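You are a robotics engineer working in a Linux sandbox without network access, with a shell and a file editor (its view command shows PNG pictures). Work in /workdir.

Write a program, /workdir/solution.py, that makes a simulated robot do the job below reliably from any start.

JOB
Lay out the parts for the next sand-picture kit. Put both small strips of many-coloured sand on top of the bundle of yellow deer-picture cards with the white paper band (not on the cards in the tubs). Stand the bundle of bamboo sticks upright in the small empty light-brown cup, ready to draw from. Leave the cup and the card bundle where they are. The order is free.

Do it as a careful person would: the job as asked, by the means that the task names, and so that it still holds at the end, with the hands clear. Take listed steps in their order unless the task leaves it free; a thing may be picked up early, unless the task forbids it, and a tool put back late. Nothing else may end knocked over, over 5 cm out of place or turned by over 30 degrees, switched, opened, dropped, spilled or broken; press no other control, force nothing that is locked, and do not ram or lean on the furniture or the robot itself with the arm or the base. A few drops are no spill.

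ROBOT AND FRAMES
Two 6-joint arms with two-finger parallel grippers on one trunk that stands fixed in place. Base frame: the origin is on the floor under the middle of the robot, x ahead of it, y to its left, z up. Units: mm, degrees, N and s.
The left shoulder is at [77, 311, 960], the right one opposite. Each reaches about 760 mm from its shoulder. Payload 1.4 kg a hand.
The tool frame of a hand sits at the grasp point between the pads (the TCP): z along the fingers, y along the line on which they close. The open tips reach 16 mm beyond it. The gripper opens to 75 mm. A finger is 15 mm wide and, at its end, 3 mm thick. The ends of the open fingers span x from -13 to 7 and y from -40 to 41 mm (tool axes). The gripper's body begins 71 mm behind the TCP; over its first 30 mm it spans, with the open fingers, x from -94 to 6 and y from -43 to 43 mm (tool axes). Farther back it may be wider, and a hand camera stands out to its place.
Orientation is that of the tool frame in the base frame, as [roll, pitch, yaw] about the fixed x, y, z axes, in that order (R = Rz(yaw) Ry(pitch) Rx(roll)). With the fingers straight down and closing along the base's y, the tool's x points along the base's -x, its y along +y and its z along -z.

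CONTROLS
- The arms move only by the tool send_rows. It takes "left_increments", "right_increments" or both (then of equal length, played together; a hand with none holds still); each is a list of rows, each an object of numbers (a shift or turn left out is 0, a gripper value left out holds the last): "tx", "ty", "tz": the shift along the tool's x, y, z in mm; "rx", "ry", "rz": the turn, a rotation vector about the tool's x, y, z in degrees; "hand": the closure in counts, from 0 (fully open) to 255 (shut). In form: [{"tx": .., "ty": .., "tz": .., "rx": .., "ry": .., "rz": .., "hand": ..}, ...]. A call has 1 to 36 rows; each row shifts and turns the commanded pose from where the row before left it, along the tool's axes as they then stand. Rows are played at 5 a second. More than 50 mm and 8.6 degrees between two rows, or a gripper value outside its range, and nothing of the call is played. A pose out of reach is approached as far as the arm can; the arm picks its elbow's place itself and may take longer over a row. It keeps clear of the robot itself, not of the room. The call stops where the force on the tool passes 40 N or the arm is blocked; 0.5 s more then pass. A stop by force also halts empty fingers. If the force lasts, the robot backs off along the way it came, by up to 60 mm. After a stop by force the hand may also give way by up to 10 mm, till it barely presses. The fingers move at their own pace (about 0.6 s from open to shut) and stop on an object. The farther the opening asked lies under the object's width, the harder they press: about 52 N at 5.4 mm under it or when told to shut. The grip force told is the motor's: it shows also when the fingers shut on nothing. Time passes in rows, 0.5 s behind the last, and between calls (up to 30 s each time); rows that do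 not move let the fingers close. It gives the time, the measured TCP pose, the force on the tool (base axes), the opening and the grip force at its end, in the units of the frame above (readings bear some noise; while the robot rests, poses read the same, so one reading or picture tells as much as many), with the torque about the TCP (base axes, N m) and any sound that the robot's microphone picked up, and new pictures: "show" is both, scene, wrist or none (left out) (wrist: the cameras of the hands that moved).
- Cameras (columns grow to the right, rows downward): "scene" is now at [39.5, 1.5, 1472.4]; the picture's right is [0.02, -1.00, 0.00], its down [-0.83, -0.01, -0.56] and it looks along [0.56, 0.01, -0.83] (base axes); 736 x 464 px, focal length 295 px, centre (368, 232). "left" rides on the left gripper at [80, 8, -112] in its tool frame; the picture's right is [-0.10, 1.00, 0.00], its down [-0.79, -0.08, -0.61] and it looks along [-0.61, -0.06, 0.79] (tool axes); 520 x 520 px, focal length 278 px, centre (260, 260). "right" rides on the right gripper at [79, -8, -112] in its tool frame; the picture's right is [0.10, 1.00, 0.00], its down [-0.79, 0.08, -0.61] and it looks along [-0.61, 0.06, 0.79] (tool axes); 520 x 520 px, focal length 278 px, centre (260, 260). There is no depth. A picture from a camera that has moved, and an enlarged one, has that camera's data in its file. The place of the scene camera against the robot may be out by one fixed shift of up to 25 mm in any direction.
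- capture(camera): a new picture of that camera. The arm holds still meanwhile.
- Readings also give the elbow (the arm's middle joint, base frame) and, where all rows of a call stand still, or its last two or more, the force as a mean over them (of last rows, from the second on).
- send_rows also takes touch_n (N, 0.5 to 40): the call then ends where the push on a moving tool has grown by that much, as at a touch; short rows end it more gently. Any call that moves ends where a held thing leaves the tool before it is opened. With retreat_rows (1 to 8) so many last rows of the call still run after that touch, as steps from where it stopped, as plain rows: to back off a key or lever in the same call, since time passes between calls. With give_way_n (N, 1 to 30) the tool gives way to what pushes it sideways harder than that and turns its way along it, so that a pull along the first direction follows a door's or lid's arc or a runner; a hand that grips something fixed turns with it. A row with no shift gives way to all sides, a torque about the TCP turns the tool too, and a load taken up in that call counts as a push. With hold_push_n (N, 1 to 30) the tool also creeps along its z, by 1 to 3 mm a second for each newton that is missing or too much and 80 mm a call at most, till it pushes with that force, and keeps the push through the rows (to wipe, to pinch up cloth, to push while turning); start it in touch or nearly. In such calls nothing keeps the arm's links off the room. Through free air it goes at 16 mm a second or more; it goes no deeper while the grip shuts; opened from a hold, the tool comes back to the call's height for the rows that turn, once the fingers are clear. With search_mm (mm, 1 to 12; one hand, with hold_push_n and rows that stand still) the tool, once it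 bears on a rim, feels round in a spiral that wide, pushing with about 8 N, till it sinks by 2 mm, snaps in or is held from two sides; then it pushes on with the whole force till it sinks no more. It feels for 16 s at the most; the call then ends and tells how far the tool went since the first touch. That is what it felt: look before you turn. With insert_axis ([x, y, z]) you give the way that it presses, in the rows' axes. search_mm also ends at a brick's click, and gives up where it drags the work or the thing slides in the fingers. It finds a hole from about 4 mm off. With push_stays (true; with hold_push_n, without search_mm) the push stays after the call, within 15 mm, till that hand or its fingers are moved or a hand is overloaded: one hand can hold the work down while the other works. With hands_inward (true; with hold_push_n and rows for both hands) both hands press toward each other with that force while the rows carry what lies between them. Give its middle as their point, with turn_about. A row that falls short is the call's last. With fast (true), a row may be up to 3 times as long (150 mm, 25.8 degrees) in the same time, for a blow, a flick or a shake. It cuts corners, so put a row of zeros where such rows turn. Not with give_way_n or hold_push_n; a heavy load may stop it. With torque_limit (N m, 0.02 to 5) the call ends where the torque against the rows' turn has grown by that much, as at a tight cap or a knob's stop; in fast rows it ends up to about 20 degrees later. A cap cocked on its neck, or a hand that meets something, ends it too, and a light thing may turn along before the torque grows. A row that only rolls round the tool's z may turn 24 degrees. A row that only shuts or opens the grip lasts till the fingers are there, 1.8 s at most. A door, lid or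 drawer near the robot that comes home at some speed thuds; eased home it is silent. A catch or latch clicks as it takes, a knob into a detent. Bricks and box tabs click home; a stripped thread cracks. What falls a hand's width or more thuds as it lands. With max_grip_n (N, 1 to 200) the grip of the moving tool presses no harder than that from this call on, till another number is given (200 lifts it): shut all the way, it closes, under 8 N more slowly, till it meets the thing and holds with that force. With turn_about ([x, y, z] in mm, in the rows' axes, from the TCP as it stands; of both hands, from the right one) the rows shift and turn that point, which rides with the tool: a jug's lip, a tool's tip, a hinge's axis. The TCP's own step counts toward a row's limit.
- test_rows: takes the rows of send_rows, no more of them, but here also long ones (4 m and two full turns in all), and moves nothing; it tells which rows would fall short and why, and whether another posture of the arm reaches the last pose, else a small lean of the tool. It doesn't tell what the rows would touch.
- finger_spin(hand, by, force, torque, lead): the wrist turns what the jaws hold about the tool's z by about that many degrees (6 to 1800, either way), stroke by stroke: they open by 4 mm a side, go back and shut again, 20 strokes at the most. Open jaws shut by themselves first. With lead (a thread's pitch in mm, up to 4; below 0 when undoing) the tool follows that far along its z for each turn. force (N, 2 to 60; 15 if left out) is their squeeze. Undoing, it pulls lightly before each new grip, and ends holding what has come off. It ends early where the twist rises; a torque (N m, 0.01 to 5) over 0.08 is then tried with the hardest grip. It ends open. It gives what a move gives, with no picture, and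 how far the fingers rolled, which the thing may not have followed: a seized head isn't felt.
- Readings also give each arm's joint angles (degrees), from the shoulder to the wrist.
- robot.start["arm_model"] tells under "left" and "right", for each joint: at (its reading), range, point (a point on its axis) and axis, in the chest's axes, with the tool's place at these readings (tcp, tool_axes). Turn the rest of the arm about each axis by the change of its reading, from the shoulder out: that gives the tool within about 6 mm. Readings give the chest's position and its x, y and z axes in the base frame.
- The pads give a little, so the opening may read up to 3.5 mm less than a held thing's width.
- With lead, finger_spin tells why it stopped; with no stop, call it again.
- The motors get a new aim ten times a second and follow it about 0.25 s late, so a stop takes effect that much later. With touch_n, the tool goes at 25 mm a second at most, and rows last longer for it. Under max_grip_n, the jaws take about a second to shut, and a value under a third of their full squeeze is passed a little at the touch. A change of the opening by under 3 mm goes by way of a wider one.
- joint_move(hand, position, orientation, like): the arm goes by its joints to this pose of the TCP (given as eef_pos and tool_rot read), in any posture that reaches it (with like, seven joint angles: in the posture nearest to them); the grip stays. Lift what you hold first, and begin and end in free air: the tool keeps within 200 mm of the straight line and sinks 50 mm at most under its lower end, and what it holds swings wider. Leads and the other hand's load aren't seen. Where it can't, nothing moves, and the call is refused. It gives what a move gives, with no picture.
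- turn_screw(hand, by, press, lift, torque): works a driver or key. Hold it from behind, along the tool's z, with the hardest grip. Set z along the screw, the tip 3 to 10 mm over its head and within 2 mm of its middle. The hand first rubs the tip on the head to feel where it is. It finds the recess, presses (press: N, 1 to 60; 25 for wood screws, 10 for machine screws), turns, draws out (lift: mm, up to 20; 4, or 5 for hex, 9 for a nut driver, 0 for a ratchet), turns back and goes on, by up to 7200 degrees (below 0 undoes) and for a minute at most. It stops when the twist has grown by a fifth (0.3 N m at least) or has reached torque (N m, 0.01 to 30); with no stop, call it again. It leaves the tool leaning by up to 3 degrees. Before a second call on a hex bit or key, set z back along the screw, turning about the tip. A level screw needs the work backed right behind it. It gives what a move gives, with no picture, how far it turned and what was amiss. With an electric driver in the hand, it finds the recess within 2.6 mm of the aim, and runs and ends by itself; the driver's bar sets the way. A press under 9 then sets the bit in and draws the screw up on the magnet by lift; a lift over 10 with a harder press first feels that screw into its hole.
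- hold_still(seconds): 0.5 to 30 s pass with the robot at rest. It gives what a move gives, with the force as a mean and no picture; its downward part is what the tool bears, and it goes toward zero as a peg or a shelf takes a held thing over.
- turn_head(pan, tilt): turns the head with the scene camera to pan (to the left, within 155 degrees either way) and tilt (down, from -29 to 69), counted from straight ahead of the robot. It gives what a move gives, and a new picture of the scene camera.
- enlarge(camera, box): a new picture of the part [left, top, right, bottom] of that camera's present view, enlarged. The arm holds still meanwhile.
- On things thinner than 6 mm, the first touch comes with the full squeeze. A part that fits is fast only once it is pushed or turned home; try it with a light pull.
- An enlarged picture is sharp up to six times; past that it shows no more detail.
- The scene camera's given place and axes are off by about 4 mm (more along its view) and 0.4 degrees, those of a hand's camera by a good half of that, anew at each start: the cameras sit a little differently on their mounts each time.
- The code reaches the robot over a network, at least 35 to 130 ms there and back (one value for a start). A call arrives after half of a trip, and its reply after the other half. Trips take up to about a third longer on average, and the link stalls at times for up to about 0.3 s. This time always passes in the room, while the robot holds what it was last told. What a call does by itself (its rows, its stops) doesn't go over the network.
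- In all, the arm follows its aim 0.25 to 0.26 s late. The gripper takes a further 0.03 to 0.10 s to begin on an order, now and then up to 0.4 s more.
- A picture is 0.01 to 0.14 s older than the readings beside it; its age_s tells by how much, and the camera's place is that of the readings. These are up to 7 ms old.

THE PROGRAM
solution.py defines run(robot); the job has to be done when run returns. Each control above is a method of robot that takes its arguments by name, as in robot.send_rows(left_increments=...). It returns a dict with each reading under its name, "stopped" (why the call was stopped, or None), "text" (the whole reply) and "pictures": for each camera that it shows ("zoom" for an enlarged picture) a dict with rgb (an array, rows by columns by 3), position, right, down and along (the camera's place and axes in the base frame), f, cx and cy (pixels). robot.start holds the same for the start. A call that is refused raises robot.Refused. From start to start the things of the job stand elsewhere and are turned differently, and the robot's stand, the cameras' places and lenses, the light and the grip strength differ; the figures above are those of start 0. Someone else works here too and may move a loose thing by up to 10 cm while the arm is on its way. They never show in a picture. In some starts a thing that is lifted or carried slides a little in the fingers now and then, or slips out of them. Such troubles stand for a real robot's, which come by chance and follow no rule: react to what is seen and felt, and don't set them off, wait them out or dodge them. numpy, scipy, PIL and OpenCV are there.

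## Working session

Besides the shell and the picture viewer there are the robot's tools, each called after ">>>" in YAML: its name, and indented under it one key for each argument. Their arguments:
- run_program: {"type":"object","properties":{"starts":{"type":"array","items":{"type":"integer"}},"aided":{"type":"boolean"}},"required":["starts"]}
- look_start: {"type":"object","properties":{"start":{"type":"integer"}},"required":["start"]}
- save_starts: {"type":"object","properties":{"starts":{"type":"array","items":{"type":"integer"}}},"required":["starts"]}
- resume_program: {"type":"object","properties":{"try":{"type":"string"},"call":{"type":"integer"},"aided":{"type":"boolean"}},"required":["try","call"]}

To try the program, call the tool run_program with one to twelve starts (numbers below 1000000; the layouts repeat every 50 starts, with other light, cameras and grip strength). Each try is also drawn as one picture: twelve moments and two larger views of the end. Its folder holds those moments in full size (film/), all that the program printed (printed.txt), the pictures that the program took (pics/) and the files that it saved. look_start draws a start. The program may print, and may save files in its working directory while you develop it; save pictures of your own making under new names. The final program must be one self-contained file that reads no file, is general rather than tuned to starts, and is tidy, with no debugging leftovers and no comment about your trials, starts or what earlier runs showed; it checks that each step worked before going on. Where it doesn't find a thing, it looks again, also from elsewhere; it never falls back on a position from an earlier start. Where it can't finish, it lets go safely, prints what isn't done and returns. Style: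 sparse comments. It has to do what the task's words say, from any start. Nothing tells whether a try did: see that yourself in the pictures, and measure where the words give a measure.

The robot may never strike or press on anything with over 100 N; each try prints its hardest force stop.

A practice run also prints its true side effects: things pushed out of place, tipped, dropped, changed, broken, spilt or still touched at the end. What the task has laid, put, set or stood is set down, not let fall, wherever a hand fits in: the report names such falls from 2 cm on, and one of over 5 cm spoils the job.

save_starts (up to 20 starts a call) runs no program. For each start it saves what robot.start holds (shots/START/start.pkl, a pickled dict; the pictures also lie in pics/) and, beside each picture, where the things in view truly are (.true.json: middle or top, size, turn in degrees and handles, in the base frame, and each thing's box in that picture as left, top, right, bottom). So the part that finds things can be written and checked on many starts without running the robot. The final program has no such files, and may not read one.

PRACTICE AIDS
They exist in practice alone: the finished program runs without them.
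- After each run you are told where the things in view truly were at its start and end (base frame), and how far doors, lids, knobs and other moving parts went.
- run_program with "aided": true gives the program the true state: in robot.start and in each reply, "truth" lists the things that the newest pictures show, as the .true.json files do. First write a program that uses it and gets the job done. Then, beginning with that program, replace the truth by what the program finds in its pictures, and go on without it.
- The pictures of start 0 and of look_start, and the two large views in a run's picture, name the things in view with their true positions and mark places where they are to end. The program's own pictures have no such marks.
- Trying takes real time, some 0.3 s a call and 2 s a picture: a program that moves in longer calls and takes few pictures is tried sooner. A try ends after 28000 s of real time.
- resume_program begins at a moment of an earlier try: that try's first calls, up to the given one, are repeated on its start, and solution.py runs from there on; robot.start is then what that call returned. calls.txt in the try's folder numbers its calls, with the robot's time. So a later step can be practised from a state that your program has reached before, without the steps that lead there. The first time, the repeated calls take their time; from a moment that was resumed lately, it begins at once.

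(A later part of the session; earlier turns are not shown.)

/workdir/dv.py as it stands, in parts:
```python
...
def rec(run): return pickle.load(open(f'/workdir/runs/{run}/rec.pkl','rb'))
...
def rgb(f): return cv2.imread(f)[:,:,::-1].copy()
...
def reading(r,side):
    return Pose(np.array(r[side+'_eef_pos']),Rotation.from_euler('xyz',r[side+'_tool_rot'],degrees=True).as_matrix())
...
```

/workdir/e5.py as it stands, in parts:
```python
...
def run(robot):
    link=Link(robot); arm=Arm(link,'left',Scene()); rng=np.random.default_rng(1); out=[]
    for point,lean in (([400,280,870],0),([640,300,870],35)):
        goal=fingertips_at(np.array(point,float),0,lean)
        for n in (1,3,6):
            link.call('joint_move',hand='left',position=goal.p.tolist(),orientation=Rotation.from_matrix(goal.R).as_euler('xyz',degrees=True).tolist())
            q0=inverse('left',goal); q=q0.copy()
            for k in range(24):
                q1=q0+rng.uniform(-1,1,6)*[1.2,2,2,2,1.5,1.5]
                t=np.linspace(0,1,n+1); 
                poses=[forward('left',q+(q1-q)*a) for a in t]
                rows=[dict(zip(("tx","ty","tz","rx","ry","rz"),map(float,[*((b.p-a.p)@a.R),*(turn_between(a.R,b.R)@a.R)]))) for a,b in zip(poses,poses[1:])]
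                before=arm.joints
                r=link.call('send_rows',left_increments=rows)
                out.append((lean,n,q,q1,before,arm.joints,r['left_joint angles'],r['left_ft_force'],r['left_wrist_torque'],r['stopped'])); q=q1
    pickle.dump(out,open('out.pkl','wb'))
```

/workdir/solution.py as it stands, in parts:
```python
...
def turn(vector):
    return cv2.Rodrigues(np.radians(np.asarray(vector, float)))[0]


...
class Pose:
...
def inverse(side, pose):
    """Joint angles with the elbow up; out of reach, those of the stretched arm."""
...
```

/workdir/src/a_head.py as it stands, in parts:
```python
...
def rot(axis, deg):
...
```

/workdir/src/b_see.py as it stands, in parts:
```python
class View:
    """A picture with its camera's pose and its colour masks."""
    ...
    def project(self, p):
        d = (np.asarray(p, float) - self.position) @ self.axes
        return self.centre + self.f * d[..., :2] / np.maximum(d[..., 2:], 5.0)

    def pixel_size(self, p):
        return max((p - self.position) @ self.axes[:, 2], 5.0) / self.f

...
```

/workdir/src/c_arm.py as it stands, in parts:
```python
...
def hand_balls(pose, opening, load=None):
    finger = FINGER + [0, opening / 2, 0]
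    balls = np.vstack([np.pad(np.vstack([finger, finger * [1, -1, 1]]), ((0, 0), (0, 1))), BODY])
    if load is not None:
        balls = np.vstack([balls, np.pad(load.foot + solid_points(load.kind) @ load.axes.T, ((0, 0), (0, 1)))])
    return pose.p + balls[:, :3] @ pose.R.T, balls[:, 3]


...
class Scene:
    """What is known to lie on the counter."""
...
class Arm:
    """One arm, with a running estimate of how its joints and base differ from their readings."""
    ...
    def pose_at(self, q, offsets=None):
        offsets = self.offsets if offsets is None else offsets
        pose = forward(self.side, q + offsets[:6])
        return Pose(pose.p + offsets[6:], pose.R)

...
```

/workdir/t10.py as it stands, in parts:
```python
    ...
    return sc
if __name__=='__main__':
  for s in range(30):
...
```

View /workdir/runs/010_start0/film.png

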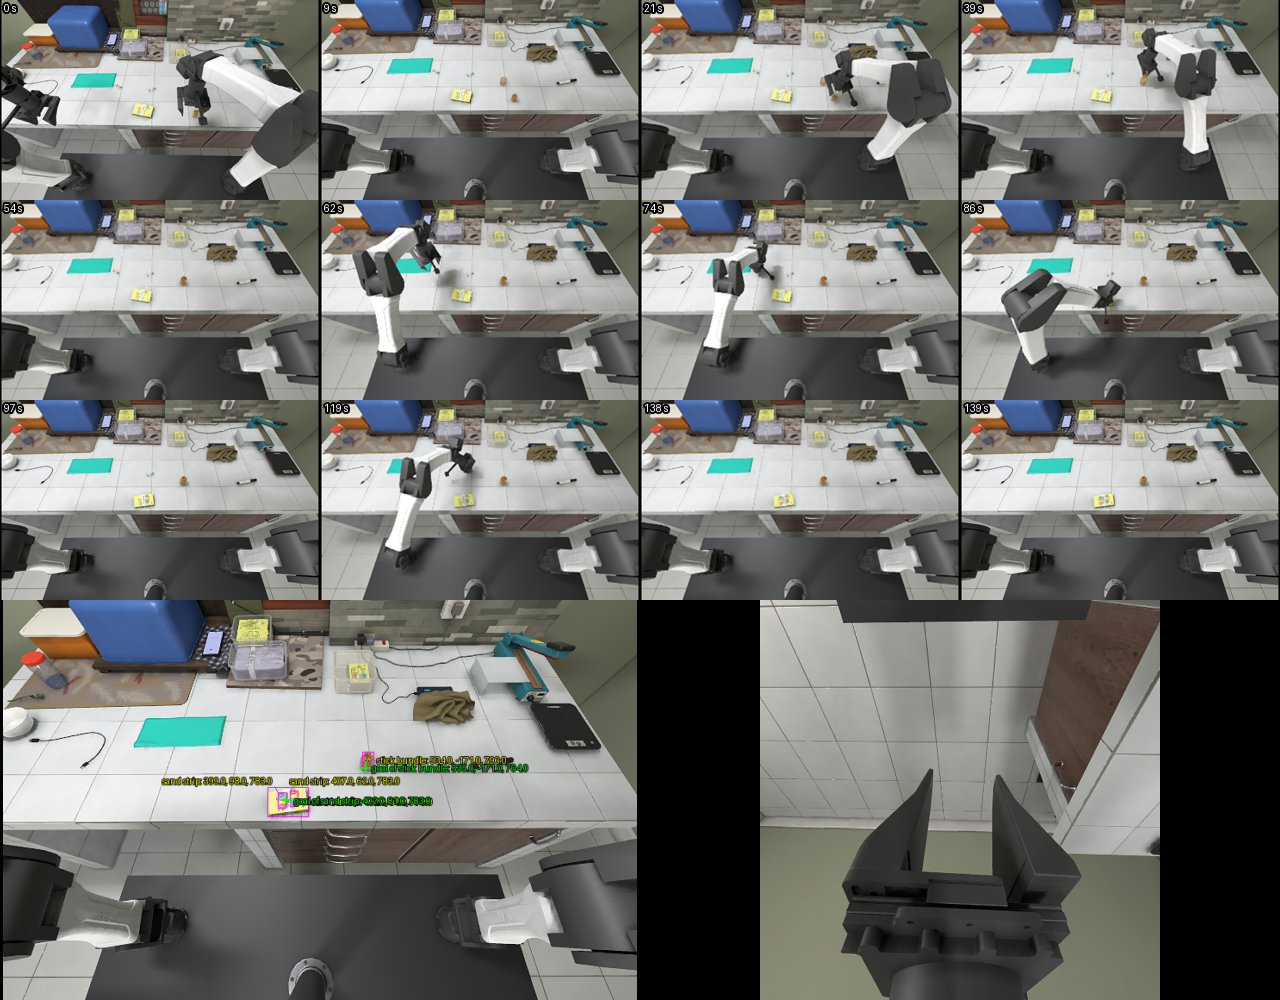

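```bash
cd /workdir; python3 - <<'EOF'
from dv import *
R=rec('010_start0'); M={r[1]:r for r in R if r[0]=='move'}
pic=[r for r in R if r[0]=='call' and r[2]=='turn_head'][0][4]['pictures']['scene']
ims=[]
for f,n in(('03_39s',25),('05_62s',40),('06_74s',48),('07_86s',57),('09_119s',78)):
    im=rgb(f'runs/010_start0/film/{f}.png'); print(im.shape)
    v=View({**pic,'rgb':im}); side='right' if n<34 else 'left'
    arm=Arm(None,side,Scene()); arm.offsets=np.array([0.3,0.3,-1.6,-1.5,-0.5,1.4,-26.7,15.2,-2.4]) if side=='left' else np.array([0.7,0.1,0.1,2.,2.8,1.3,-1.6,20.3,0.3])
    P=arm.pose_at(M[n][5]); pts,r=hand_balls(P,30)
    k=im.shape[1]/736; c=(v.project(P.p-60*P.R[:,2])*k).astype(int); w=int(55*k)
    crop=cv2.resize(im[c[1]-w:c[1]+w,c[0]-w:c[0]+w,::-1],(400,400),interpolation=cv2.INTER_CUBIC); over=crop.copy()
    for p,rr in zip(pts,r):
        u=(v.project(p)*k-c+w)*200/w; cv2.circle(over,tuple(u.astype(int)),max(1,int(rr/v.pixel_size(p)*k*200/w)),(0,0,255),1)
    ims.append(np.vstack([crop,over]))
cv2.imwrite('v/m.png',np.hstack(ims))
EOF
```

```text
(400, 640, 3)
(400, 640, 3)
(400, 640, 3)
(400, 640, 3)
(400, 640, 3)
```

View /workdir/v/m.png

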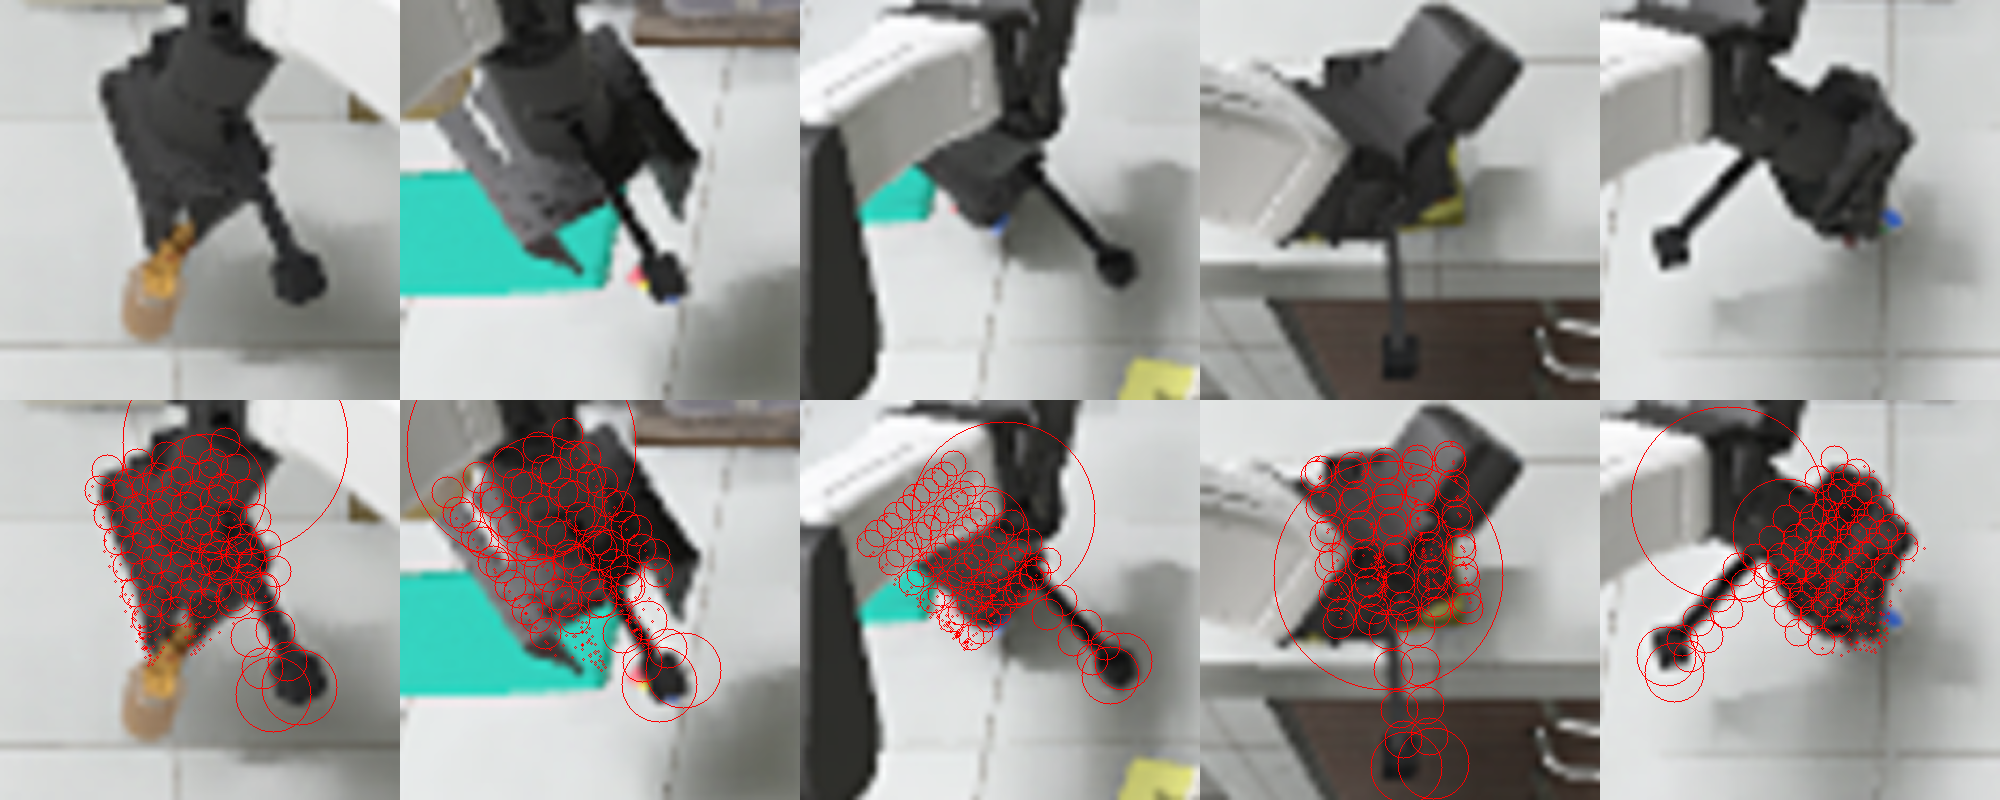

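```bash
cd /workdir; python3 - <<'EOF'
from dv import *
R=rec('010_start0'); rows=[r for r in R if r[0]=='call' and r[1]==53][0][3]['left_increments']
print(len(rows)); 
open('rows53.py','w').write('ROWS='+repr(rows)+'\n')
EOF
cat rows53.py > solution.py; cat >> solution.py <<'EOF'
import numpy as np
from scipy.spatial.transform import Rotation
def run(robot):
    R=Rotation.from_euler('xyz',robot.start['left_tool_rot'],degrees=True).as_matrix()
    up=R.T@[0,0,15.]
    robot.send_rows(left_increments=[dict(tx=up[0],ty=up[1],tz=up[2])]*4)
    r=robot.send_rows(left_increments=ROWS,show='wrist')
    print(r['left_eef_pos'],[(t['name'],t['centre'],t.get('yaw')) for t in r['truth'] if t['name']=='card bundle'])
EOF
sed -n 50,55p runs/010_start0/calls.txt
```

```text
13
50 74.8 s send_rows
51 76.6 s send_rows
52 77.4 s send_rows
53 80.9 s send_rows
54 81.7 s send_rows
55 84.0 s send_rows
```

>>> resume_program:
  try: "runs/010_start0"
  call: 52
  aided: true

```text
start 0: the program ran to its end; ended at 81 s after 2 calls; force stops 0; side effects: sand strip is still touched; picture: runs/011_start0/film.png
truly, at the start (base frame, mm): sand strip middle [635.0, 292.0, 763.0], turned -120.0 degrees; card bundle middle [438.0, 96.0, 770.0], turned -102.0 degrees; sand strip middle [612.0, 49.0, 763.0], turned -66.0 degrees; stick bundle middle [409.0, -224.0, 792.0], turned 177.0 degrees; stick cup top [535.0, -171.0, 764.0], turned -93.0 degrees; stick cup middle [535.0, -171.0, 784.0], turned -93.0 degrees
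truly, at the end (base frame, mm): sand strip middle [394.0, 107.0, 812.0], turned 168.0 degrees; card bundle middle [438.0, 96.0, 770.0], turned -102.0 degrees; sand strip middle [612.0, 49.0, 763.0], turned -66.0 degrees; stick bundle middle [534.0, -170.0, 796.0], turned 179.0 degrees; stick cup top [535.0, -171.0, 764.0], turned -93.0 degrees; stick cup middle [535.0, -171.0, 784.0], turned -93.0 degrees; top stock drawer middle [590.0, -120.0, 614.0], slid to 0.0 (shut 0.0, open 475.0)
truly, parts that move: top stock drawer slides from 0 (shut) to 475 (open) mm: 0 at the start, 0 to 0 on the way, 0 at the end; second stock drawer slides from 0 (shut) to 475 (open) mm: 0 at the start, 0 to 0 on the way, 0 at the end
[416.4, 91.5, 847.6] [('card bundle', [438.0, 96.0, 770.0], -102.0)]
```

```bash
cd /workdir; cat rows53.py > solution.py; cat >> solution.py <<'EOF'
import numpy as np
def run(robot):
    print(robot.start['left_eef_pos'])
    r=robot.send_rows(left_increments=ROWS,show='wrist')
    print(r['left_eef_pos'],[(t['name'],t['centre'],t.get('yaw')) for t in r['truth'] if t['name']=='card bundle'])
EOF
python3 - <<'EOF'
from dv import *
R=rec('010_start0'); C={r[1]:r for r in R if r[0]=='call'}
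print(C[52][4]['left_eef_pos'],C[53][4]['left_eef_pos'])
P=reading(C[52][4],'left')
for x in C[53][3]['left_increments']:
    g=lambda *k:np.array([x.get(i,0) for i in k])
    P=Pose(P.p+P.R@g('tx','ty','tz'),P.R@turn(g('rx','ry','rz'))); print(P.p,inverse('left',P))
EOF
```

```text
[636.9, 285.3, 802.4] [419.9, 90.3, 819.3]
[636.4 272.4 801.8] [ -9.7  78.1  22.5  63.5 -37.4 -61.1]
[633.2 245.7 805.2] [-11.9  72.3  33.2  56.6 -35.1 -57.1]
[625.9 219.8 808.6] [-14.2  67.   42.8  50.3 -32.9 -53.1]
[614.7 195.4 811.7] [-16.4  61.9  52.1  44.1 -30.6 -49. ]
[600.  172.8 814.6] [-18.6  56.8  61.3  38.  -28.4 -45. ]
[582.1 152.6 817.1] [-20.8  51.9  70.2  32.  -26.2 -41.1]
[561.6 135.  819.2] [-22.9  47.   79.   26.2 -24.  -37.2]
[539.  120.1 820.8] [-25.   42.2  87.5  20.5 -21.9 -33.4]
[514.8 107.9 821.9] [-27.1  37.6  95.9  14.9 -19.8 -29.7]
[489.4  98.5 822.6] [-29.1  33.  104.    9.5 -17.8 -26.1]
[463.2  91.6 822.8] [-31.   28.5 112.    4.2 -15.8 -22.5]
[436.4  87.2 822.6] [-32.9  24.1 119.7  -0.9 -13.9 -19.1]
[422.8  85.9 822.3] [-33.9  22.  123.6  -3.5 -12.9 -17.3]
```

>>> resume_program:
  try: "runs/010_start0"
  call: 52
  aided: true

```text
start 0: the program ran to its end; ended at 80 s after 1 calls; force stops 0; side effects: card bundle was pushed out of place; sand strip is still touched; picture: runs/012_start0/film.png
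truly, at the start (base frame, mm): sand strip middle [635.0, 292.0, 763.0], turned -120.0 degrees; card bundle middle [438.0, 96.0, 770.0], turned -102.0 degrees; sand strip middle [612.0, 49.0, 763.0], turned -66.0 degrees; stick bundle middle [409.0, -224.0, 792.0], turned 177.0 degrees; stick cup top [535.0, -171.0, 764.0], turned -93.0 degrees; stick cup middle [535.0, -171.0, 784.0], turned -93.0 degrees
truly, at the end (base frame, mm): sand strip middle [408.0, 99.0, 795.0], turned 168.0 degrees; card bundle middle [392.0, 75.0, 770.0], turned -77.0 degrees; sand strip middle [612.0, 49.0, 763.0], turned -66.0 degrees; stick bundle middle [534.0, -170.0, 796.0], turned 179.0 degrees; stick cup top [535.0, -171.0, 764.0], turned -93.0 degrees; stick cup middle [535.0, -171.0, 784.0], turned -93.0 degrees; top stock drawer middle [590.0, -120.0, 614.0], slid to 0.0 (shut 0.0, open 475.0); second stock drawer middle [590.0, -120.0, 492.0], slid to 0.0 (shut 0.0, open 475.0)
truly, parts that move: top stock drawer slides from 0 (shut) to 475 (open) mm: 0 at the start, 0 to 0 on the way, 0 at the end; second stock drawer slides from 0 (shut) to 475 (open) mm: 0 at the start, 0 to 0 on the way, 0 at the end
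[638.2, 285.7, 805.9]
[420.0, 90.9, 819.1] [('card bundle', [392.0, 75.0, 770.0], -77.0)]
```

```bash
cd /workdir; grep -A4 -E "^ (51|53|80|78) t" runs/010_start0/log.txt | grep -E "sand|line|travel" | cut -c1-150; python3 - <<'EOF'
from dv import *
R=rec('010_start0'); C={r[1]:r for r in R if r[0]=='call'}
for n in range(47,62):
    r=C[n][4]; print(n,r['left_eef_pos'],r['left_joint angles'],[(t['centre'],t.get('tilt')) for t in r.get('truth',[]) if t['name']=='sand strip'])
print(C[53][4]['text'][-900:])
EOF
ls runs/012_start0/film runs/012_start0/pics
```

```text
 51 t77 l lay_strip>take_strip>line                via0 p[624.3 305.2 810.7] err[ 1.3 -0.2  4. ] tip35.3 F[10.  -1.7 -1.5] o20.6
      truth sand strip [634.0, 291.0, 793.0] -121.0 1
      truth sand strip [612.0, 49.0, 763.0] -66.0 0
 53 t81 l lay_strip>travel                         via0 p[407.7 101.1 826.2] err[-5.8  2.3 -1.8] tip50.6 F[ 1.9 -1.5 -2.7] o21.0
      truth sand strip [427.0, 86.0, 813.0] 167.0 2
      truth sand strip [612.0, 49.0, 763.0] -66.0 0
 78 t119 l lay_strip>take_strip>line                via0 p[598.3  76.4 807.9] err[ 1.5 -0.   0.8] tip32.2 F[11.3 -3.9 -2.7] o21.3
      truth sand strip [407.0, 62.0, 783.0] -173.0 0
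      truth sand strip [611.0, 47.0, 793.0] -63.0 1
 80 t124 l lay_strip>travel                         via2 p[380.3 122.6 826.2] err[ 1.3  0.3 -2.1] tip50.3 F[0.7 0.3 1.7] o21.3
      truth sand strip [407.0, 62.0, 783.0] -173.0 0
      truth sand strip [401.0, 103.0, 814.0] 8.0 1
47 [633.9, 285.7, 771.5] [8.8, 75.2, 0.0, 35.6, 53.0, 128.6, 62.5] [([635.0, 292.0, 763.0], 0), ([612.0, 49.0, 763.0], 0)]
48 [634.7, 285.4, 770.7] [8.8, 76.6, 0.0, 32.8, 54.8, 128.7, 62.8] [([635.0, 292.0, 763.0], 0), ([612.0, 49.0, 763.0], 0)]
49 [636.7, 285.9, 771.1] [8.8, 76.0, 0.0, 34.2, 53.3, 129.0, 62.9] [([638.0, 291.0, 763.0], 0), ([612.0, 49.0, 763.0], 0)]
50 [636.6, 285.5, 770.8] [8.8, 76.1, 0.0, 34.2, 53.4, 129.0, 62.9] [([638.0, 291.0, 763.0], 0), ([612.0, 49.0, 763.0], 0)]
51 [638.4, 285.2, 804.8] [8.8, 77.5, 0.0, 23.5, 62.9, 128.7, 62.9] [([641.0, 290.0, 801.0], 1), ([612.0, 49.0, 763.0], 0)]
52 [636.9, 285.3, 802.4] [8.8, 77.9, 0.0, 23.0, 63.4, 128.7, 62.9] [([634.0, 291.0, 793.0], 1), ([612.0, 49.0, 763.0], 0)]
53 [419.9, 90.3, 819.3] [33.8, 21.9, 0.0, 124.2, -3.2, 103.4, 17.3] [([411.0, 97.0, 798.0], 4), ([612.0, 49.0, 763.0], 0)]
54 [418.7, 91.1, 818.4] [33.8, 21.9, 0.0, 124.4, -3.2, 103.4, 17.4] [([427.0, 86.0, 813.0], 2), ([612.0, 49.0, 763.0], 0)]
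55 [400.3, 65.9, 804.5] [42.4, 27.0, 0.0, 119.4, 4.9, 119.7, 42.2] [([408.0, 62.0, 798.0], 1), ([612.0, 49.0, 763.0], 0)]
56 [399.0, 67.3, 796.3] [42.4, 28.1, 0.0, 119.8, 3.7, 119.7, 42.4] [([407.0, 63.0, 790.0], 1), ([612.0, 49.0, 763.0], 0)]
57 [399.6, 66.6, 790.0] [42.4, 29.3, 0.0, 120.0, 2.3, 119.8, 42.4] [([408.0, 62.0, 783.0], 1), ([612.0, 49.0, 763.0], 0)]
58 [399.2, 66.1, 790.0] [42.5, 29.2, 0.0, 120.0, 2.3, 119.8, 42.4] [([407.0, 62.0, 783.0], 0), ([612.0, 49.0, 763.0], 0)]
59 [399.2, 66.1, 790.0] [42.6, 29.3, 0.0, 120.0, 2.3, 119.9, 42.6] [([407.0, 62.0, 783.0], 0), ([612.0, 49.0, 763.0], 0)]
60 [400.2, 64.9, 822.7] [42.6, 24.4, 0.0, 118.1, 8.8, 119.8, 42.6] [([407.0, 62.0, 783.0], 0), ([612.0, 49.0, 763.0], 0)]
61 [400.3, 65.0, 822.6] [42.5, 24.4, 0.0, 118.1, 8.8, 119.8, 42.6] [([407.0, 62.0, 783.0], 0), ([612.0, 49.0, 763.0], 0)]
clock: 80.9
left_eef_pos: [419.9, 90.3, 819.3]
left_tool_rot: [-179.7, 39.2, 168.2]
left_ft_force: [1.9, -1.5, -2.7]
left_wrist_torque: [0.03, 0.07, 0.07]
left_opening: 21.0
left_grip_force: 13.6
left_joint angles: [33.8, 21.9, 0.0, 124.2, -3.2, 103.4, 17.3]
left_elbow: [157.1, 231.8, 1203.9]
right_eef_pos: [44.2, -514.5, 1039.7]
right_tool_rot: [-179.8, 10.4, 84.8]
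right_ft_force: [0.7, -1.7, 1.4]
right_wrist_torque: [-0.01, -0.03, 0.02]
right_opening: 43.1
right_grip_force: 0.1
right_joint angles: [-94.1, -10.6, 0.0, 99.6, 80.7, 90.4, 1.1]
right_elbow: [63.4, -268.4, 1217.8]
left joints allow a turn about the tool's z of: [140.0, -100.0]
chest position: [-0.0, 0.0, 960.0]
chest axes: [[1.0, 0.0, 0.0], [0.0, 1.0, 0.0], [0.0, 0.0, 1.0]]
head pan, tilt: [0.0, 62.1]
runs/012_start0/film:
00_76s.png
01_76s.png
02_76s.png
03_76s.png
04_76s.png
05_76s.png
06_80s.png
07_80s.png
08_80s.png
09_80s.png
10_80s.png
11_80s.png

runs/012_start0/pics:
065_left.json
065_left.png
066_left.json
066_left.png
```

View /workdir/runs/012_start0/film.png

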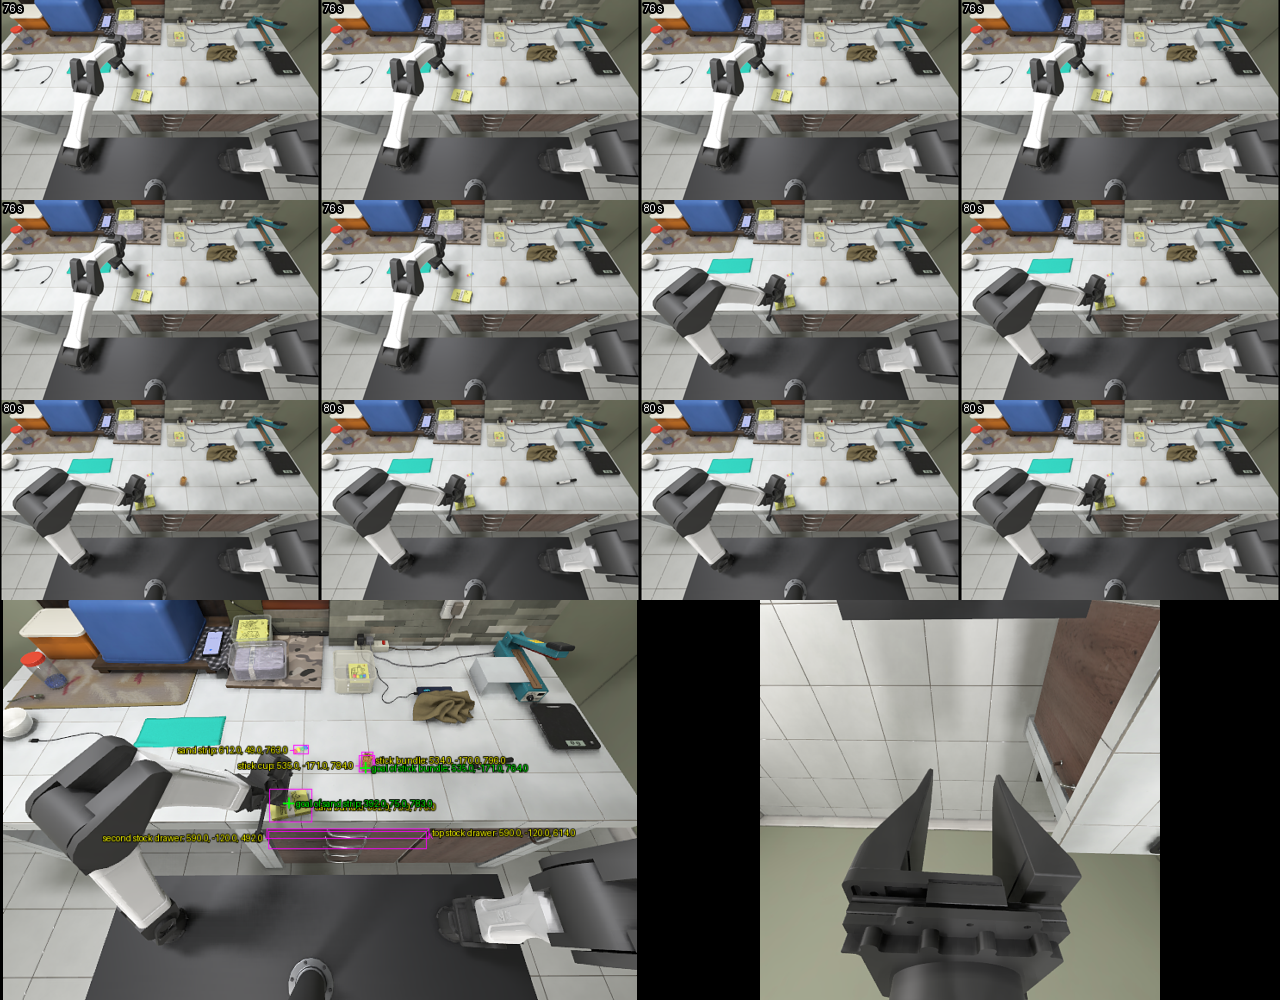

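```bash
cd /workdir; cat > t11.py <<'EOF'
from dv import *
import sys
def held_rows(run):
    R=rec(run); out=[]
    for r in R:
        if r[0]!='call' or r[2]!='send_rows': continue
        side='left' if 'left_increments' in r[3] else 'right'; a=r[4]
        if a[side+'_grip_force']<5: out.append(None); continue
        P=reading(a,side); name='stick bundle' if 26<a[side+'_opening']<34 else 'sand strip'
        T=[t for t in a.get('truth',[]) if t['name']==name]
        if not T: continue
        t=min(T,key=lambda t:np.linalg.norm(t['centre']-P.p))
        if np.linalg.norm(t['centre']-P.p)>70: continue
        out.append((r[1],len(r[3][side+'_increments']),side,inverse(side,P),P,np.array(t['centre']),t.get('tilt'),bool(r[3].get('show')),np.array(a[side+'_ft_force'])))
    return out
if __name__=='__main__':
  for run in sys.argv[1:]:
    H=held_rows(run); print(run)
    for a,b in zip(H,H[1:]):
        if a and b and b[7]:
            d=(b[5]-b[4].p)-(a[5]-a[4].p); prev=H[H.index(a)-1]
            print(' ',a[0],'rows',a[1],'q from',prev and prev[3][1:4],'to',a[3][1:4],'hidden shift',d@rot(2,a[3][0]),'reading',(b[4].p-a[4].p)@rot(2,a[3][0]),'tilt',a[6],b[6])
EOF
python3 t11.py 010_start{0,2,3,4,6,7} 008_start0
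```

```text
010_start0
  18 rows 6 q from [ 20.1 117.2  24.7] to [ 16.2 114.1  31.3] hidden shift [-0.1  0.   0. ] reading [ 0.1 -0.   0. ] tilt 1 1
  20 rows 9 q from [ 16.2 114.   31.3] to [42.4 60.7 57.6] hidden shift [ 0.1 -0.   0.1] reading [-0.1  0.  -0.1] tilt 1 1
  23 rows 1 q from [43.8 65.9 52.2] to [44.1 64.8 53.3] hidden shift [-0.1 -0.1 -0.1] reading [0.1 0.1 0.1] tilt 1 1
  29 rows 3 q from [46.2 71.6 44.6] to [47.2 71.9 43.2] hidden shift [ 0.8 -0.   0.1] reading [ 0.1 -0.2 -0.1] tilt 1 1
  51 rows 6 q from [76.2 33.9 53.6] to [77.6 23.3 63. ] hidden shift [-5.6  0.1 -5.6] reading [-1.5 -0.1 -2.4] tilt 1 1
  53 rows 13 q from [78.  22.8 63.5] to [ 21.9 124.2  -3.3] hidden shift [20.9 -0.2 15.9] reading [-1.4 -0.  -0.9] tilt 4 2
  78 rows 6 q from [71.8 43.2 36.7] to [69.9 40.  41.5] hidden shift [-0.   0.4  0. ] reading [ 0.  -0.4  0. ] tilt 1 1
  80 rows 14 q from [69.6 40.6 41. ] to [ 20.1 123.9   7.8] hidden shift [0.1 0.1 0. ] reading [-0.1 -0.1  0. ] tilt 1 1
010_start2
  18 rows 6 q from [ 29.5 103.9  44.8] to [ 26.5 100.4  51.2] hidden shift [0.9 0.2 0. ] reading [0.1 0.  0. ] tilt 0 0
  20 rows 10 q from [ 26.5 100.4  51.2] to [ 16.5 103.3  58.2] hidden shift [0. 0. 0.] reading [0. 0. 0.] tilt 0 0
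  22 rows 4 q from [ 16.6 103.2  58.3] to [ 18.4 106.1  54. ] hidden shift [0.  0.1 0. ] reading [-0.  -0.1  0. ] tilt 0 0
  29 rows 1 q from [ 23.3 112.4  42.5] to [ 23.4 112.3  42.6] hidden shift [0. 0. 0.] reading [0. 0. 0.] tilt 0 0
  51 rows 7 q from [65.5 50.7 37.4] to [63.3 47.9 42.4] hidden shift [-0.  -0.1 -0.1] reading [0.  0.1 0.1] tilt 0 0
  53 rows 11 q from [63.2 48.2 42.2] to [33.7 94.2 44.6] hidden shift [-0.   0.2 -0.1] reading [ 0.  -0.2  0.1] tilt 1 1
  77 rows 6 q from [41.3 94.9 30.4] to [38.2 92.2 36.4] hidden shift [-0.1 -0.   1. ] reading [0.1 0.  0. ] tilt 0 0
  79 rows 13 q from [38.2 92.3 36.3] to [62.8 41.8 59. ] hidden shift [-0.9  0.5  0. ] reading [-0.5 -0.5 -1. ] tilt 1 1
010_start3
  18 rows 6 q from [35.3 93.8 44. ] to [32.3 90.4 50. ] hidden shift [-0.  -0.2  0. ] reading [0.  0.2 0. ] tilt 1 1
  20 rows 9 q from [32.3 90.4 50. ] to [46.  56.4 70.1] hidden shift [-0.6 -0.5  0.6] reading [-0.7 -0.1 -1.6] tilt 4 4
  22 rows 4 q from [46.  56.7 69.9] to [47.1 59.3 66.5] hidden shift [-0.6 -0.3 -0.6] reading [-0.3  0.6 -2.4] tilt 4 4
  30 rows 1 q from [49.1 68.1 55.5] to [49.3 67.8 55.7] hidden shift [0.3 0.7 0.1] reading [-0.3 -0.7 -0.1] tilt 4 4
  51 rows 6 q from [67.5 49.3 41.2] to [65.2 46.9 45.8] hidden shift [0. 0. 1.] reading [0. 0. 0.] tilt 1 1
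  53 rows 9 q from [65.2 46.9 45.8] to [ 32.9 100.3  22.3] hidden shift [ 0.1 -0.   0.2] reading [-0.1  0.  -0.2] tilt 1 1
  76 rows 6 q from [53.2 74.1 55.4] to [51.  70.9 61. ] hidden shift [ 0.   0.  -0.1] reading [0.  0.  0.1] tilt 0 0
  78 rows 14 q from [51.  70.9 61. ] to [46.7 73.  57.2] hidden shift [ 0.   0.1 -1. ] reading [-1.4  0.2 -3. ] tilt 0 0
010_start4
  18 rows 6 q from [43.9 80.6 55.8] to [41.5 76.6 61.7] hidden shift [-0.1  0.  -0.1] reading [ 0.1 -0.   0.1] tilt 2 2
  20 rows 10 q from [41.5 76.6 61.7] to [28.1 87.4 64.3] hidden shift [ 0.1 -0.   0. ] reading [-0.1  0.   0. ] tilt 2 2
  22 rows 4 q from [28.  87.4 64.3] to [30.  89.7 60.5] hidden shift [0. 0. 0.] reading [0. 0. 0.] tilt 2 2
  29 rows 1 q from [33.8 95.7 50.5] to [34.1 96.4 49.5] hidden shift [0.  0.1 0. ] reading [-0.  -0.1  0. ] tilt 2 2
  52 rows 7 q from [74.9 40.2 22.5] to [73.1 37.1 28.1] hidden shift [0.1 0.  1.2] reading [-0.1 -0.  -0.2] tilt 1 1
  54 rows 14 q from [73.1 37.2 28. ] to [  4.8 147.9 -19.7] hidden shift [ 0.1 -0.1 -0.3] reading [-0.1  0.1  0.3] tilt 1 1
  82 rows 6 q from [55.  70.8 53.2] to [52.5 68.4 58.2] hidden shift [0.  0.3 0.2] reading [-0.  -0.3 -0.2] tilt 0 0
  84 rows 18 q from [52.6 68.3 58.3] to [34.9 94.5 49.7] hidden shift [ 0.1 -0.1  0. ] reading [-0.1  0.1  0. ] tilt 1 1
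010_start6
  18 rows 6 q from [ 28.2 106.2  47.1] to [ 24.8 103.1  53. ] hidden shift [0.  0.  0.3] reading [0.  0.  1.7] tilt 1 1
  20 rows 8 q from [ 24.6 102.9  53.4] to [30.1 84.8 66.4] hidden shift [ 0.2 -0.1  0.1] reading [-0.2  0.1 -0.1] tilt 0 0
  22 rows 3 q from [30.1 84.9 66.3] to [31.1 87.3 62.6] hidden shift [0.1 0.1 0. ] reading [-0.1 -0.1  0. ] tilt 1 1
  28 rows 3 q from [34.1 92.6 54.9] to [35.2 93.8 52.5] hidden shift [0.1 0.1 0. ] reading [-0.1 -0.1  0. ] tilt 0 0
  50 rows 6 q from [77.  37.  20.6] to [75.1 34.5 25.5] hidden shift [-0.1 -0.  -0.4] reading [0.1 0.  0.4] tilt 1 1
  52 rows 14 q from [75.1 34.4 25.6] to [35.8 98.6 25.6] hidden shift [-0.1  0.1 -0.1] reading [ 0.1 -0.1  0.1] tilt 2 2
  78 rows 6 q from [64.1 51.6 59.2] to [62.2 48.5 64.3] hidden shift [-0.2 -0.1 -0.2] reading [0.2 0.1 0.2] tilt 0 0
  80 rows 11 q from [62.3 48.3 64.4] to [32.1 97.2 42.1] hidden shift [0.1 0.1 0. ] reading [-0.1 -0.1  0. ] tilt 0 0
010_start7
  18 rows 6 q from [37.2 91.1 46.7] to [34.5 87.6 52.8] hidden shift [ 0.9 -0.2  0. ] reading [ 0.1 -0.   0. ] tilt 0 0
  20 rows 17 q from [34.5 87.6 52.8] to [54.5 42.8 87.4] hidden shift [0.1 0.1 0.2] reading [-0.1 -0.1 -0.2] tilt 0 0
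  23 rows 3 q from [53.4 48.  82.9] to [54.  47.4 83.7] hidden shift [0. 0. 0.] reading [0. 0. 0.] tilt 0 0
  30 rows 1 q from [54.3 58.1 72.1] to [54.8 58.4 71.5] hidden shift [-0.2  1.2  0.4] reading [ 0.2 -1.2 -0.4] tilt 0 0
  51 rows 7 q from [69.5 48.5 20.6] to [67.  47.1 24.6] hidden shift [-0.2 -0.1  0.1] reading [-0.8 -0.2 -0.1] tilt 1 1
  53 rows 15 q from [67.  47.1 24.8] to [42.5 84.1 47.3] hidden shift [-0.6  0.1 -0.3] reading [-0.7  0.3 -1.7] tilt 2 2
  78 rows 6 q from [67.3 46.3 51.2] to [64.9 44.1 55.7] hidden shift [0.  0.  0.1] reading [ 0.   0.  -0.1] tilt 0 0
  80 rows 13 q from [65.  44.1 55.7] to [43.4 78.7 40.6] hidden shift [ 0.1 -0.1  0. ] reading [-0.1  0.1  0. ] tilt 1 1
008_start0
  22 rows 3 q from [ 19.7 117.4  24.4] to [ 17.2 115.2  30.5] hidden shift [-0.1  0.  -0.1] reading [ 0.1 -0.   0.1] tilt 3 3
  24 rows 9 q from [ 17.2 115.1  30.6] to [42.9 59.5 57.7] hidden shift [0. 0. 0.] reading [0. 0. 0.] tilt 2 2
  28 rows 1 q from [43.4 65.9 52.1] to [43.9 64.8 52.5] hidden shift [0. 0. 0.] reading [0. 0. 0.] tilt 2 2
  37 rows 1 q from [45.4 72.4 42.7] to [46.4 73.1 42. ] hidden shift [-0.1  0.  -0.1] reading [ 0.1 -0.   0.1] tilt 2 2
  63 rows 3 q from [77.2 32.  55.1] to [78.  26.9 60.5] hidden shift [0.1 0.5 1. ] reading [-0.1 -0.5  0. ] tilt 1 1
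  65 rows 14 q from [78.  27.  60.4] to [ 21.1 122.7  -3.3] hidden shift [0.1 0.1 0. ] reading [-0.1 -0.1  0. ] tilt 1 1
```

```bash
cd /workdir; grep -vE "truth (card|sand|stick cup)" runs/010_start3/log.txt | cut -c1-170 | sed -n 4,50p; python3 t11.py 010_start3 >/dev/null; python3 - <<'EOF'
from t11 import *
for h in held_rows('010_start3')[:32]:
    if h: print(h[0],h[5],h[6],(h[5]-h[4].p)@h[4].R,h[3])
EOF
```

```text
     find_cards cards [414.9  25.1 760. ] h78 z[  0.   0. 100.] sc0.94 seen1.03 0.2s
     find_cup cup [ 481.8 -154.2  760. ] h0 z[  0.   0. 100.] sc0.97 seen1.04 0.4s
     find_sticks sticks [ 442.6 -264.9  760. ] h0 z[  0.   0. 100.] sc0.95 seen1.06 0.2s
     find_strips ['strip [594.2  94.2 760. ] h15 z[  0.   0. 100.] sc1.02 seen1.00', 'strip [485.3 176.1 760. ] h-90 z[  0.   0. 100.] sc1.00 seen1.00']
     plan_sticks 0.5 right (np.float64(5.242289852317388), 8) 0.1s
  8 t15 r stand_sticks>travel                      via0 p[ 425.5 -263.4  936.8] err[ 2.8  3.3 -0.2] tip160.8 F[-6.3 -1.8 -2.3] o74.8
      truth stick bundle [445.0, -250.0, 792.0] 174.0 0
  9 look#0 o74.8 aligned=True off[ -1.4  -0.3  -0.1  -0.7  -2.5  -1.3  -2.5 -13.2  -1.2] p[ 427.  -278.8  937.4] shiftNone n0 0.3s
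     find_sticks sticks [ 442.6 -265.3  760. ] h0 z[  0.   0. 100.] sc0.87 seen1.07 0.1s
 10 t17 r stand_sticks>travel                      via0 p[ 441.3 -266.3  872.2] err[ 1.7 -0.6  1.6] tip95.5 F[5.6 0.1 0.9] o74.8
      truth stick bundle [445.0, -250.0, 792.0] 174.0 0
 11 look#1 o74.8 aligned=True off[ -0.8  -0.6   1.5  -1.8  -2.5  -0.7  -3.1 -17.7   3.2] p[ 436.2 -266.6  871.8] shift[-4.3 -1.1  0.4] n1 0.3s
     find_sticks sticks [ 442.6 -264.9  760. ] h0 z[  0.   0. 100.] sc0.92 seen1.04 0.1s
 12 t20 r stand_sticks>settle>line                 via0 p[ 438.9 -266.2  853. ] err[-0.8 -1.1 -0.6] tip76.4 F[ 1.5 -0.2  2.4] o74.8
 13 t21 r stand_sticks>lower>line                  via0 p[ 438.6 -265.9  843.4] err[-1.1 -0.8  0.4] tip66.8 F[-2.4 -1.6  1.8] o74.8
 14 t22 r stand_sticks>lower>line                  via0 p[ 439.5 -265.9  833.6] err[-0.2 -0.8  0.3] tip57.0 F[-0.2 -0.1  2.7] o74.8
 15 t23 r stand_sticks>lower>line                  via0 p[ 439.  -265.4  825. ] err[-0.7 -0.3 -0.6] tip48.4 F[ 1.1 -0.4  2.1] o74.8
    grip True o29.3
 18 t30 r stand_sticks>line                        via0 p[ 440.  -265.6  857.8] err[ 0.9 -0.2  3. ] tip81.1 F[ 0.9  0.1 -2.4] o29.3
      truth stick bundle [446.0, -250.0, 825.0] 174.0 1
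 19 look#2 o29.3 aligned=True off[ -0.8  -0.5   1.5  -1.9  -2.5  -0.7  -3.3 -17.7   3.3] p[ 439.9 -265.6  857.3] shift[-4.3 -1.1  0.4] n1 0.2s
 20 t33 r stand_sticks>travel                      via2 p[ 479.2 -156.3  906.1] err[ 0.7 -0.7  4.4] tip129.5 F[10.5  5.4  2. ] o29.3
      truth stick bundle [484.0, -140.0, 872.0] -174.0 4
 21 look#3 o29.3 aligned=True off[ -0.3  -0.    1.   -1.8  -2.1  -0.2  -5.1 -21.1   3.5] p[ 476.6 -156.5  903.1] shift[-4.3 -1.1  0.4] n1 0.2s
     find_cup cup [ 481.2 -155.   760. ] h0 z[  0.   0. 100.] sc0.97 seen0.88 0.0s
 22 t36 r stand_sticks>settle>line                 via0 p[ 478.6 -156.7  883.4] err[ 0.7 -0.3  0.6] tip106.8 F[0.7 0.7 1. ] o29.3
      truth stick bundle [485.0, -138.0, 849.0] -174.0 4
 23 look#4 o29.3 aligned=True off[ -0.2  -0.    1.   -1.8  -2.1  -0.3  -4.9 -20.8   3.5] p[ 478.1 -155.3  881. ] shift[-4.3 -1.1  0.4] n1 0.2s
 24 t38 r stand_sticks>lower>line                  via0 p[ 478.3 -156.6  873. ] err[ 0.5 -0.2  1.9] tip96.4 F[ 1.6  1.2 -0.6] o29.3
 25 t39 r stand_sticks>lower>line                  via0 p[ 478.3 -156.9  863.7] err[ 0.4 -0.5  0.7] tip87.1 F[-0.2  1.2  1.3] o29.3
 26 t40 r stand_sticks>lower>line                  via0 p[ 478.2 -156.8  854.3] err[ 0.3 -0.4  0.6] tip77.7 F[1.9 1.6 1.1] o29.3
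 27 t41 r stand_sticks>lower>line                  via0 p[ 478.4 -155.7  845.8] err[0.6 0.7 1.5] tip69.2 F[-4.3 -1.8  0.9] o29.3
 28 t42 r stand_sticks>lower>line                  via0 p[ 478.1 -156.8  835.7] err[ 0.3 -0.4 -0.1] tip59.1 F[-0.9  0.6  1.5] o29.3
 29 t43 r stand_sticks>lower>line                  via0 p[ 478.4 -156.2  829.6] err[0.6 0.2 1.9] tip53.0 F[ 0.  -0.6  1.4] o29.3
 30 t44 r stand_sticks>lower>line                  via0 p[ 478.2 -156.   828.8] err[0.4 0.4 1. ] tip52.2 F[-1.4 -0.7  0.1] o29.3
      truth stick bundle [486.0, -139.0, 797.0] -174.0 4
 31 look#5 o29.3 aligned=True off[ -0.2   0.    0.9  -1.7  -2.   -0.3  -4.7 -20.4   2.9] p[ 478.9 -156.4  828.6] shift[-4.3 -1.1  0.4] n1 0.2s
 33 t48 r stand_sticks>line                        via0 p[ 480.3 -155.4  874.8] err[1.5 0.5 1.2] tip98.2 F[-1.  -0.8 -2.4] o43.0
      truth stick bundle [488.0, -137.0, 796.0] -174.0 0
 34 look#6 o43.0 aligned=True off[ -0.3  -0.    0.9  -1.6  -2.   -0.3  -4.9 -20.5   2.6] p[ 479.9 -156.2  874.7] shift[-4.3 -1.1  0.4] n1 0.2s
 35 t54 r survey>park>travel                       via0 p[  40.2 -539.7 1037.6] err[-0.2  2.   2.8] tip260.9 F[ 1.2 -2.5  3. ] o43.0
      truth stick bundle [488.0, -137.0, 796.0] -174.0 0
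     find_cards cards [414.8  25.1 760. ] h78 z[  0.   0. 100.] sc0.94 seen1.02 0.5s
     find_cup cup [ 481.5 -154.1  760. ] h0 z[  0.   0. 100.] sc0.81 seen1.04 0.3s
     find_sticks sticks [ 487.2 -152.5  760. ] h0 z[  0.   0. 100.] sc0.93 seen1.07 0.2s
     find_strips ['strip [594.1  94.4 760. ] h15 z[  0.   0. 100.] sc1.02 seen1.00', 'strip [485.3 176.3 760. ] h-90 z[  0.   0. 100.] sc1.00 seen1.00']
     plan_strip 2.1 left Grasp(turn=0, lean=27, slide=0, skew=0, spare=20) 0.0s
16 [ 445. -251.  792.] 1 [ 1.7 -0.3 32.1] [ 8.5 35.3 93.8 44.   3.   3. ]
17 [ 445. -251.  792.] 1 [ 1.7 -0.4 32.1] [ 8.5 35.3 93.8 44.   3.   3. ]
18 [ 446. -250.  825.] 1 [ 1.4  0.8 32.4] [ 8.4 32.3 90.4 50.   3.   3.1]
19 [ 446. -250.  825.] 1 [ 1.5  0.6 32.4] [ 8.5 32.3 90.4 50.   3.   3.1]
20 [ 485. -139.  873.] 4 [ 0.1  0.9 33.2] [21.6 46.  56.4 70.1  2.8  2.5]
21 [ 484. -140.  872.] 4 [ 0.5  0.3 32.5] [21.6 46.  56.7 69.9  2.8  2.5]
22 [ 486. -138.  852.] 4 [-0.1  2.2 32.7] [21.4 47.1 59.3 66.5  2.4  2.2]
23 [ 485. -138.  849.] 4 [ 0.4  1.9 33.2] [21.5 47.3 59.5 66.3  2.5  2.2]
24 [ 486. -139.  841.] 4 [-0.2  1.8 33.2] [21.3 47.2 61.5 64.2  2.4  2.3]
25 [ 486. -139.  832.] 4 [-0.1  2.2 32.9] [21.3 47.3 63.4 62.1  2.4  2.3]
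26 [ 486. -140.  822.] 4 [ 0.3  1.  33.5] [21.3 47.7 64.8 60.2  2.4  2.4]
27 [ 487. -139.  814.] 4 [-0.3  0.7 33.1] [21.4 48.4 65.5 59.   2.4  2.4]
28 [ 486. -140.  804.] 4 [ 0.4  1.  32.9] [21.3 48.8 67.2 56.9  2.5  2.3]
29 [ 487. -139.  798.] 4 [-0.2  1.2 32.8] [21.4 49.1 68.1 55.5  2.5  2.4]
30 [ 486. -139.  797.] 4 [ 0.5  1.2 32.9] [21.4 49.3 67.8 55.7  2.4  2.3]
31 [ 486. -139.  797.] 4 [ 0.3  2.  32.8] [21.3 49.3 68.  55.6  2.4  2.3]
```

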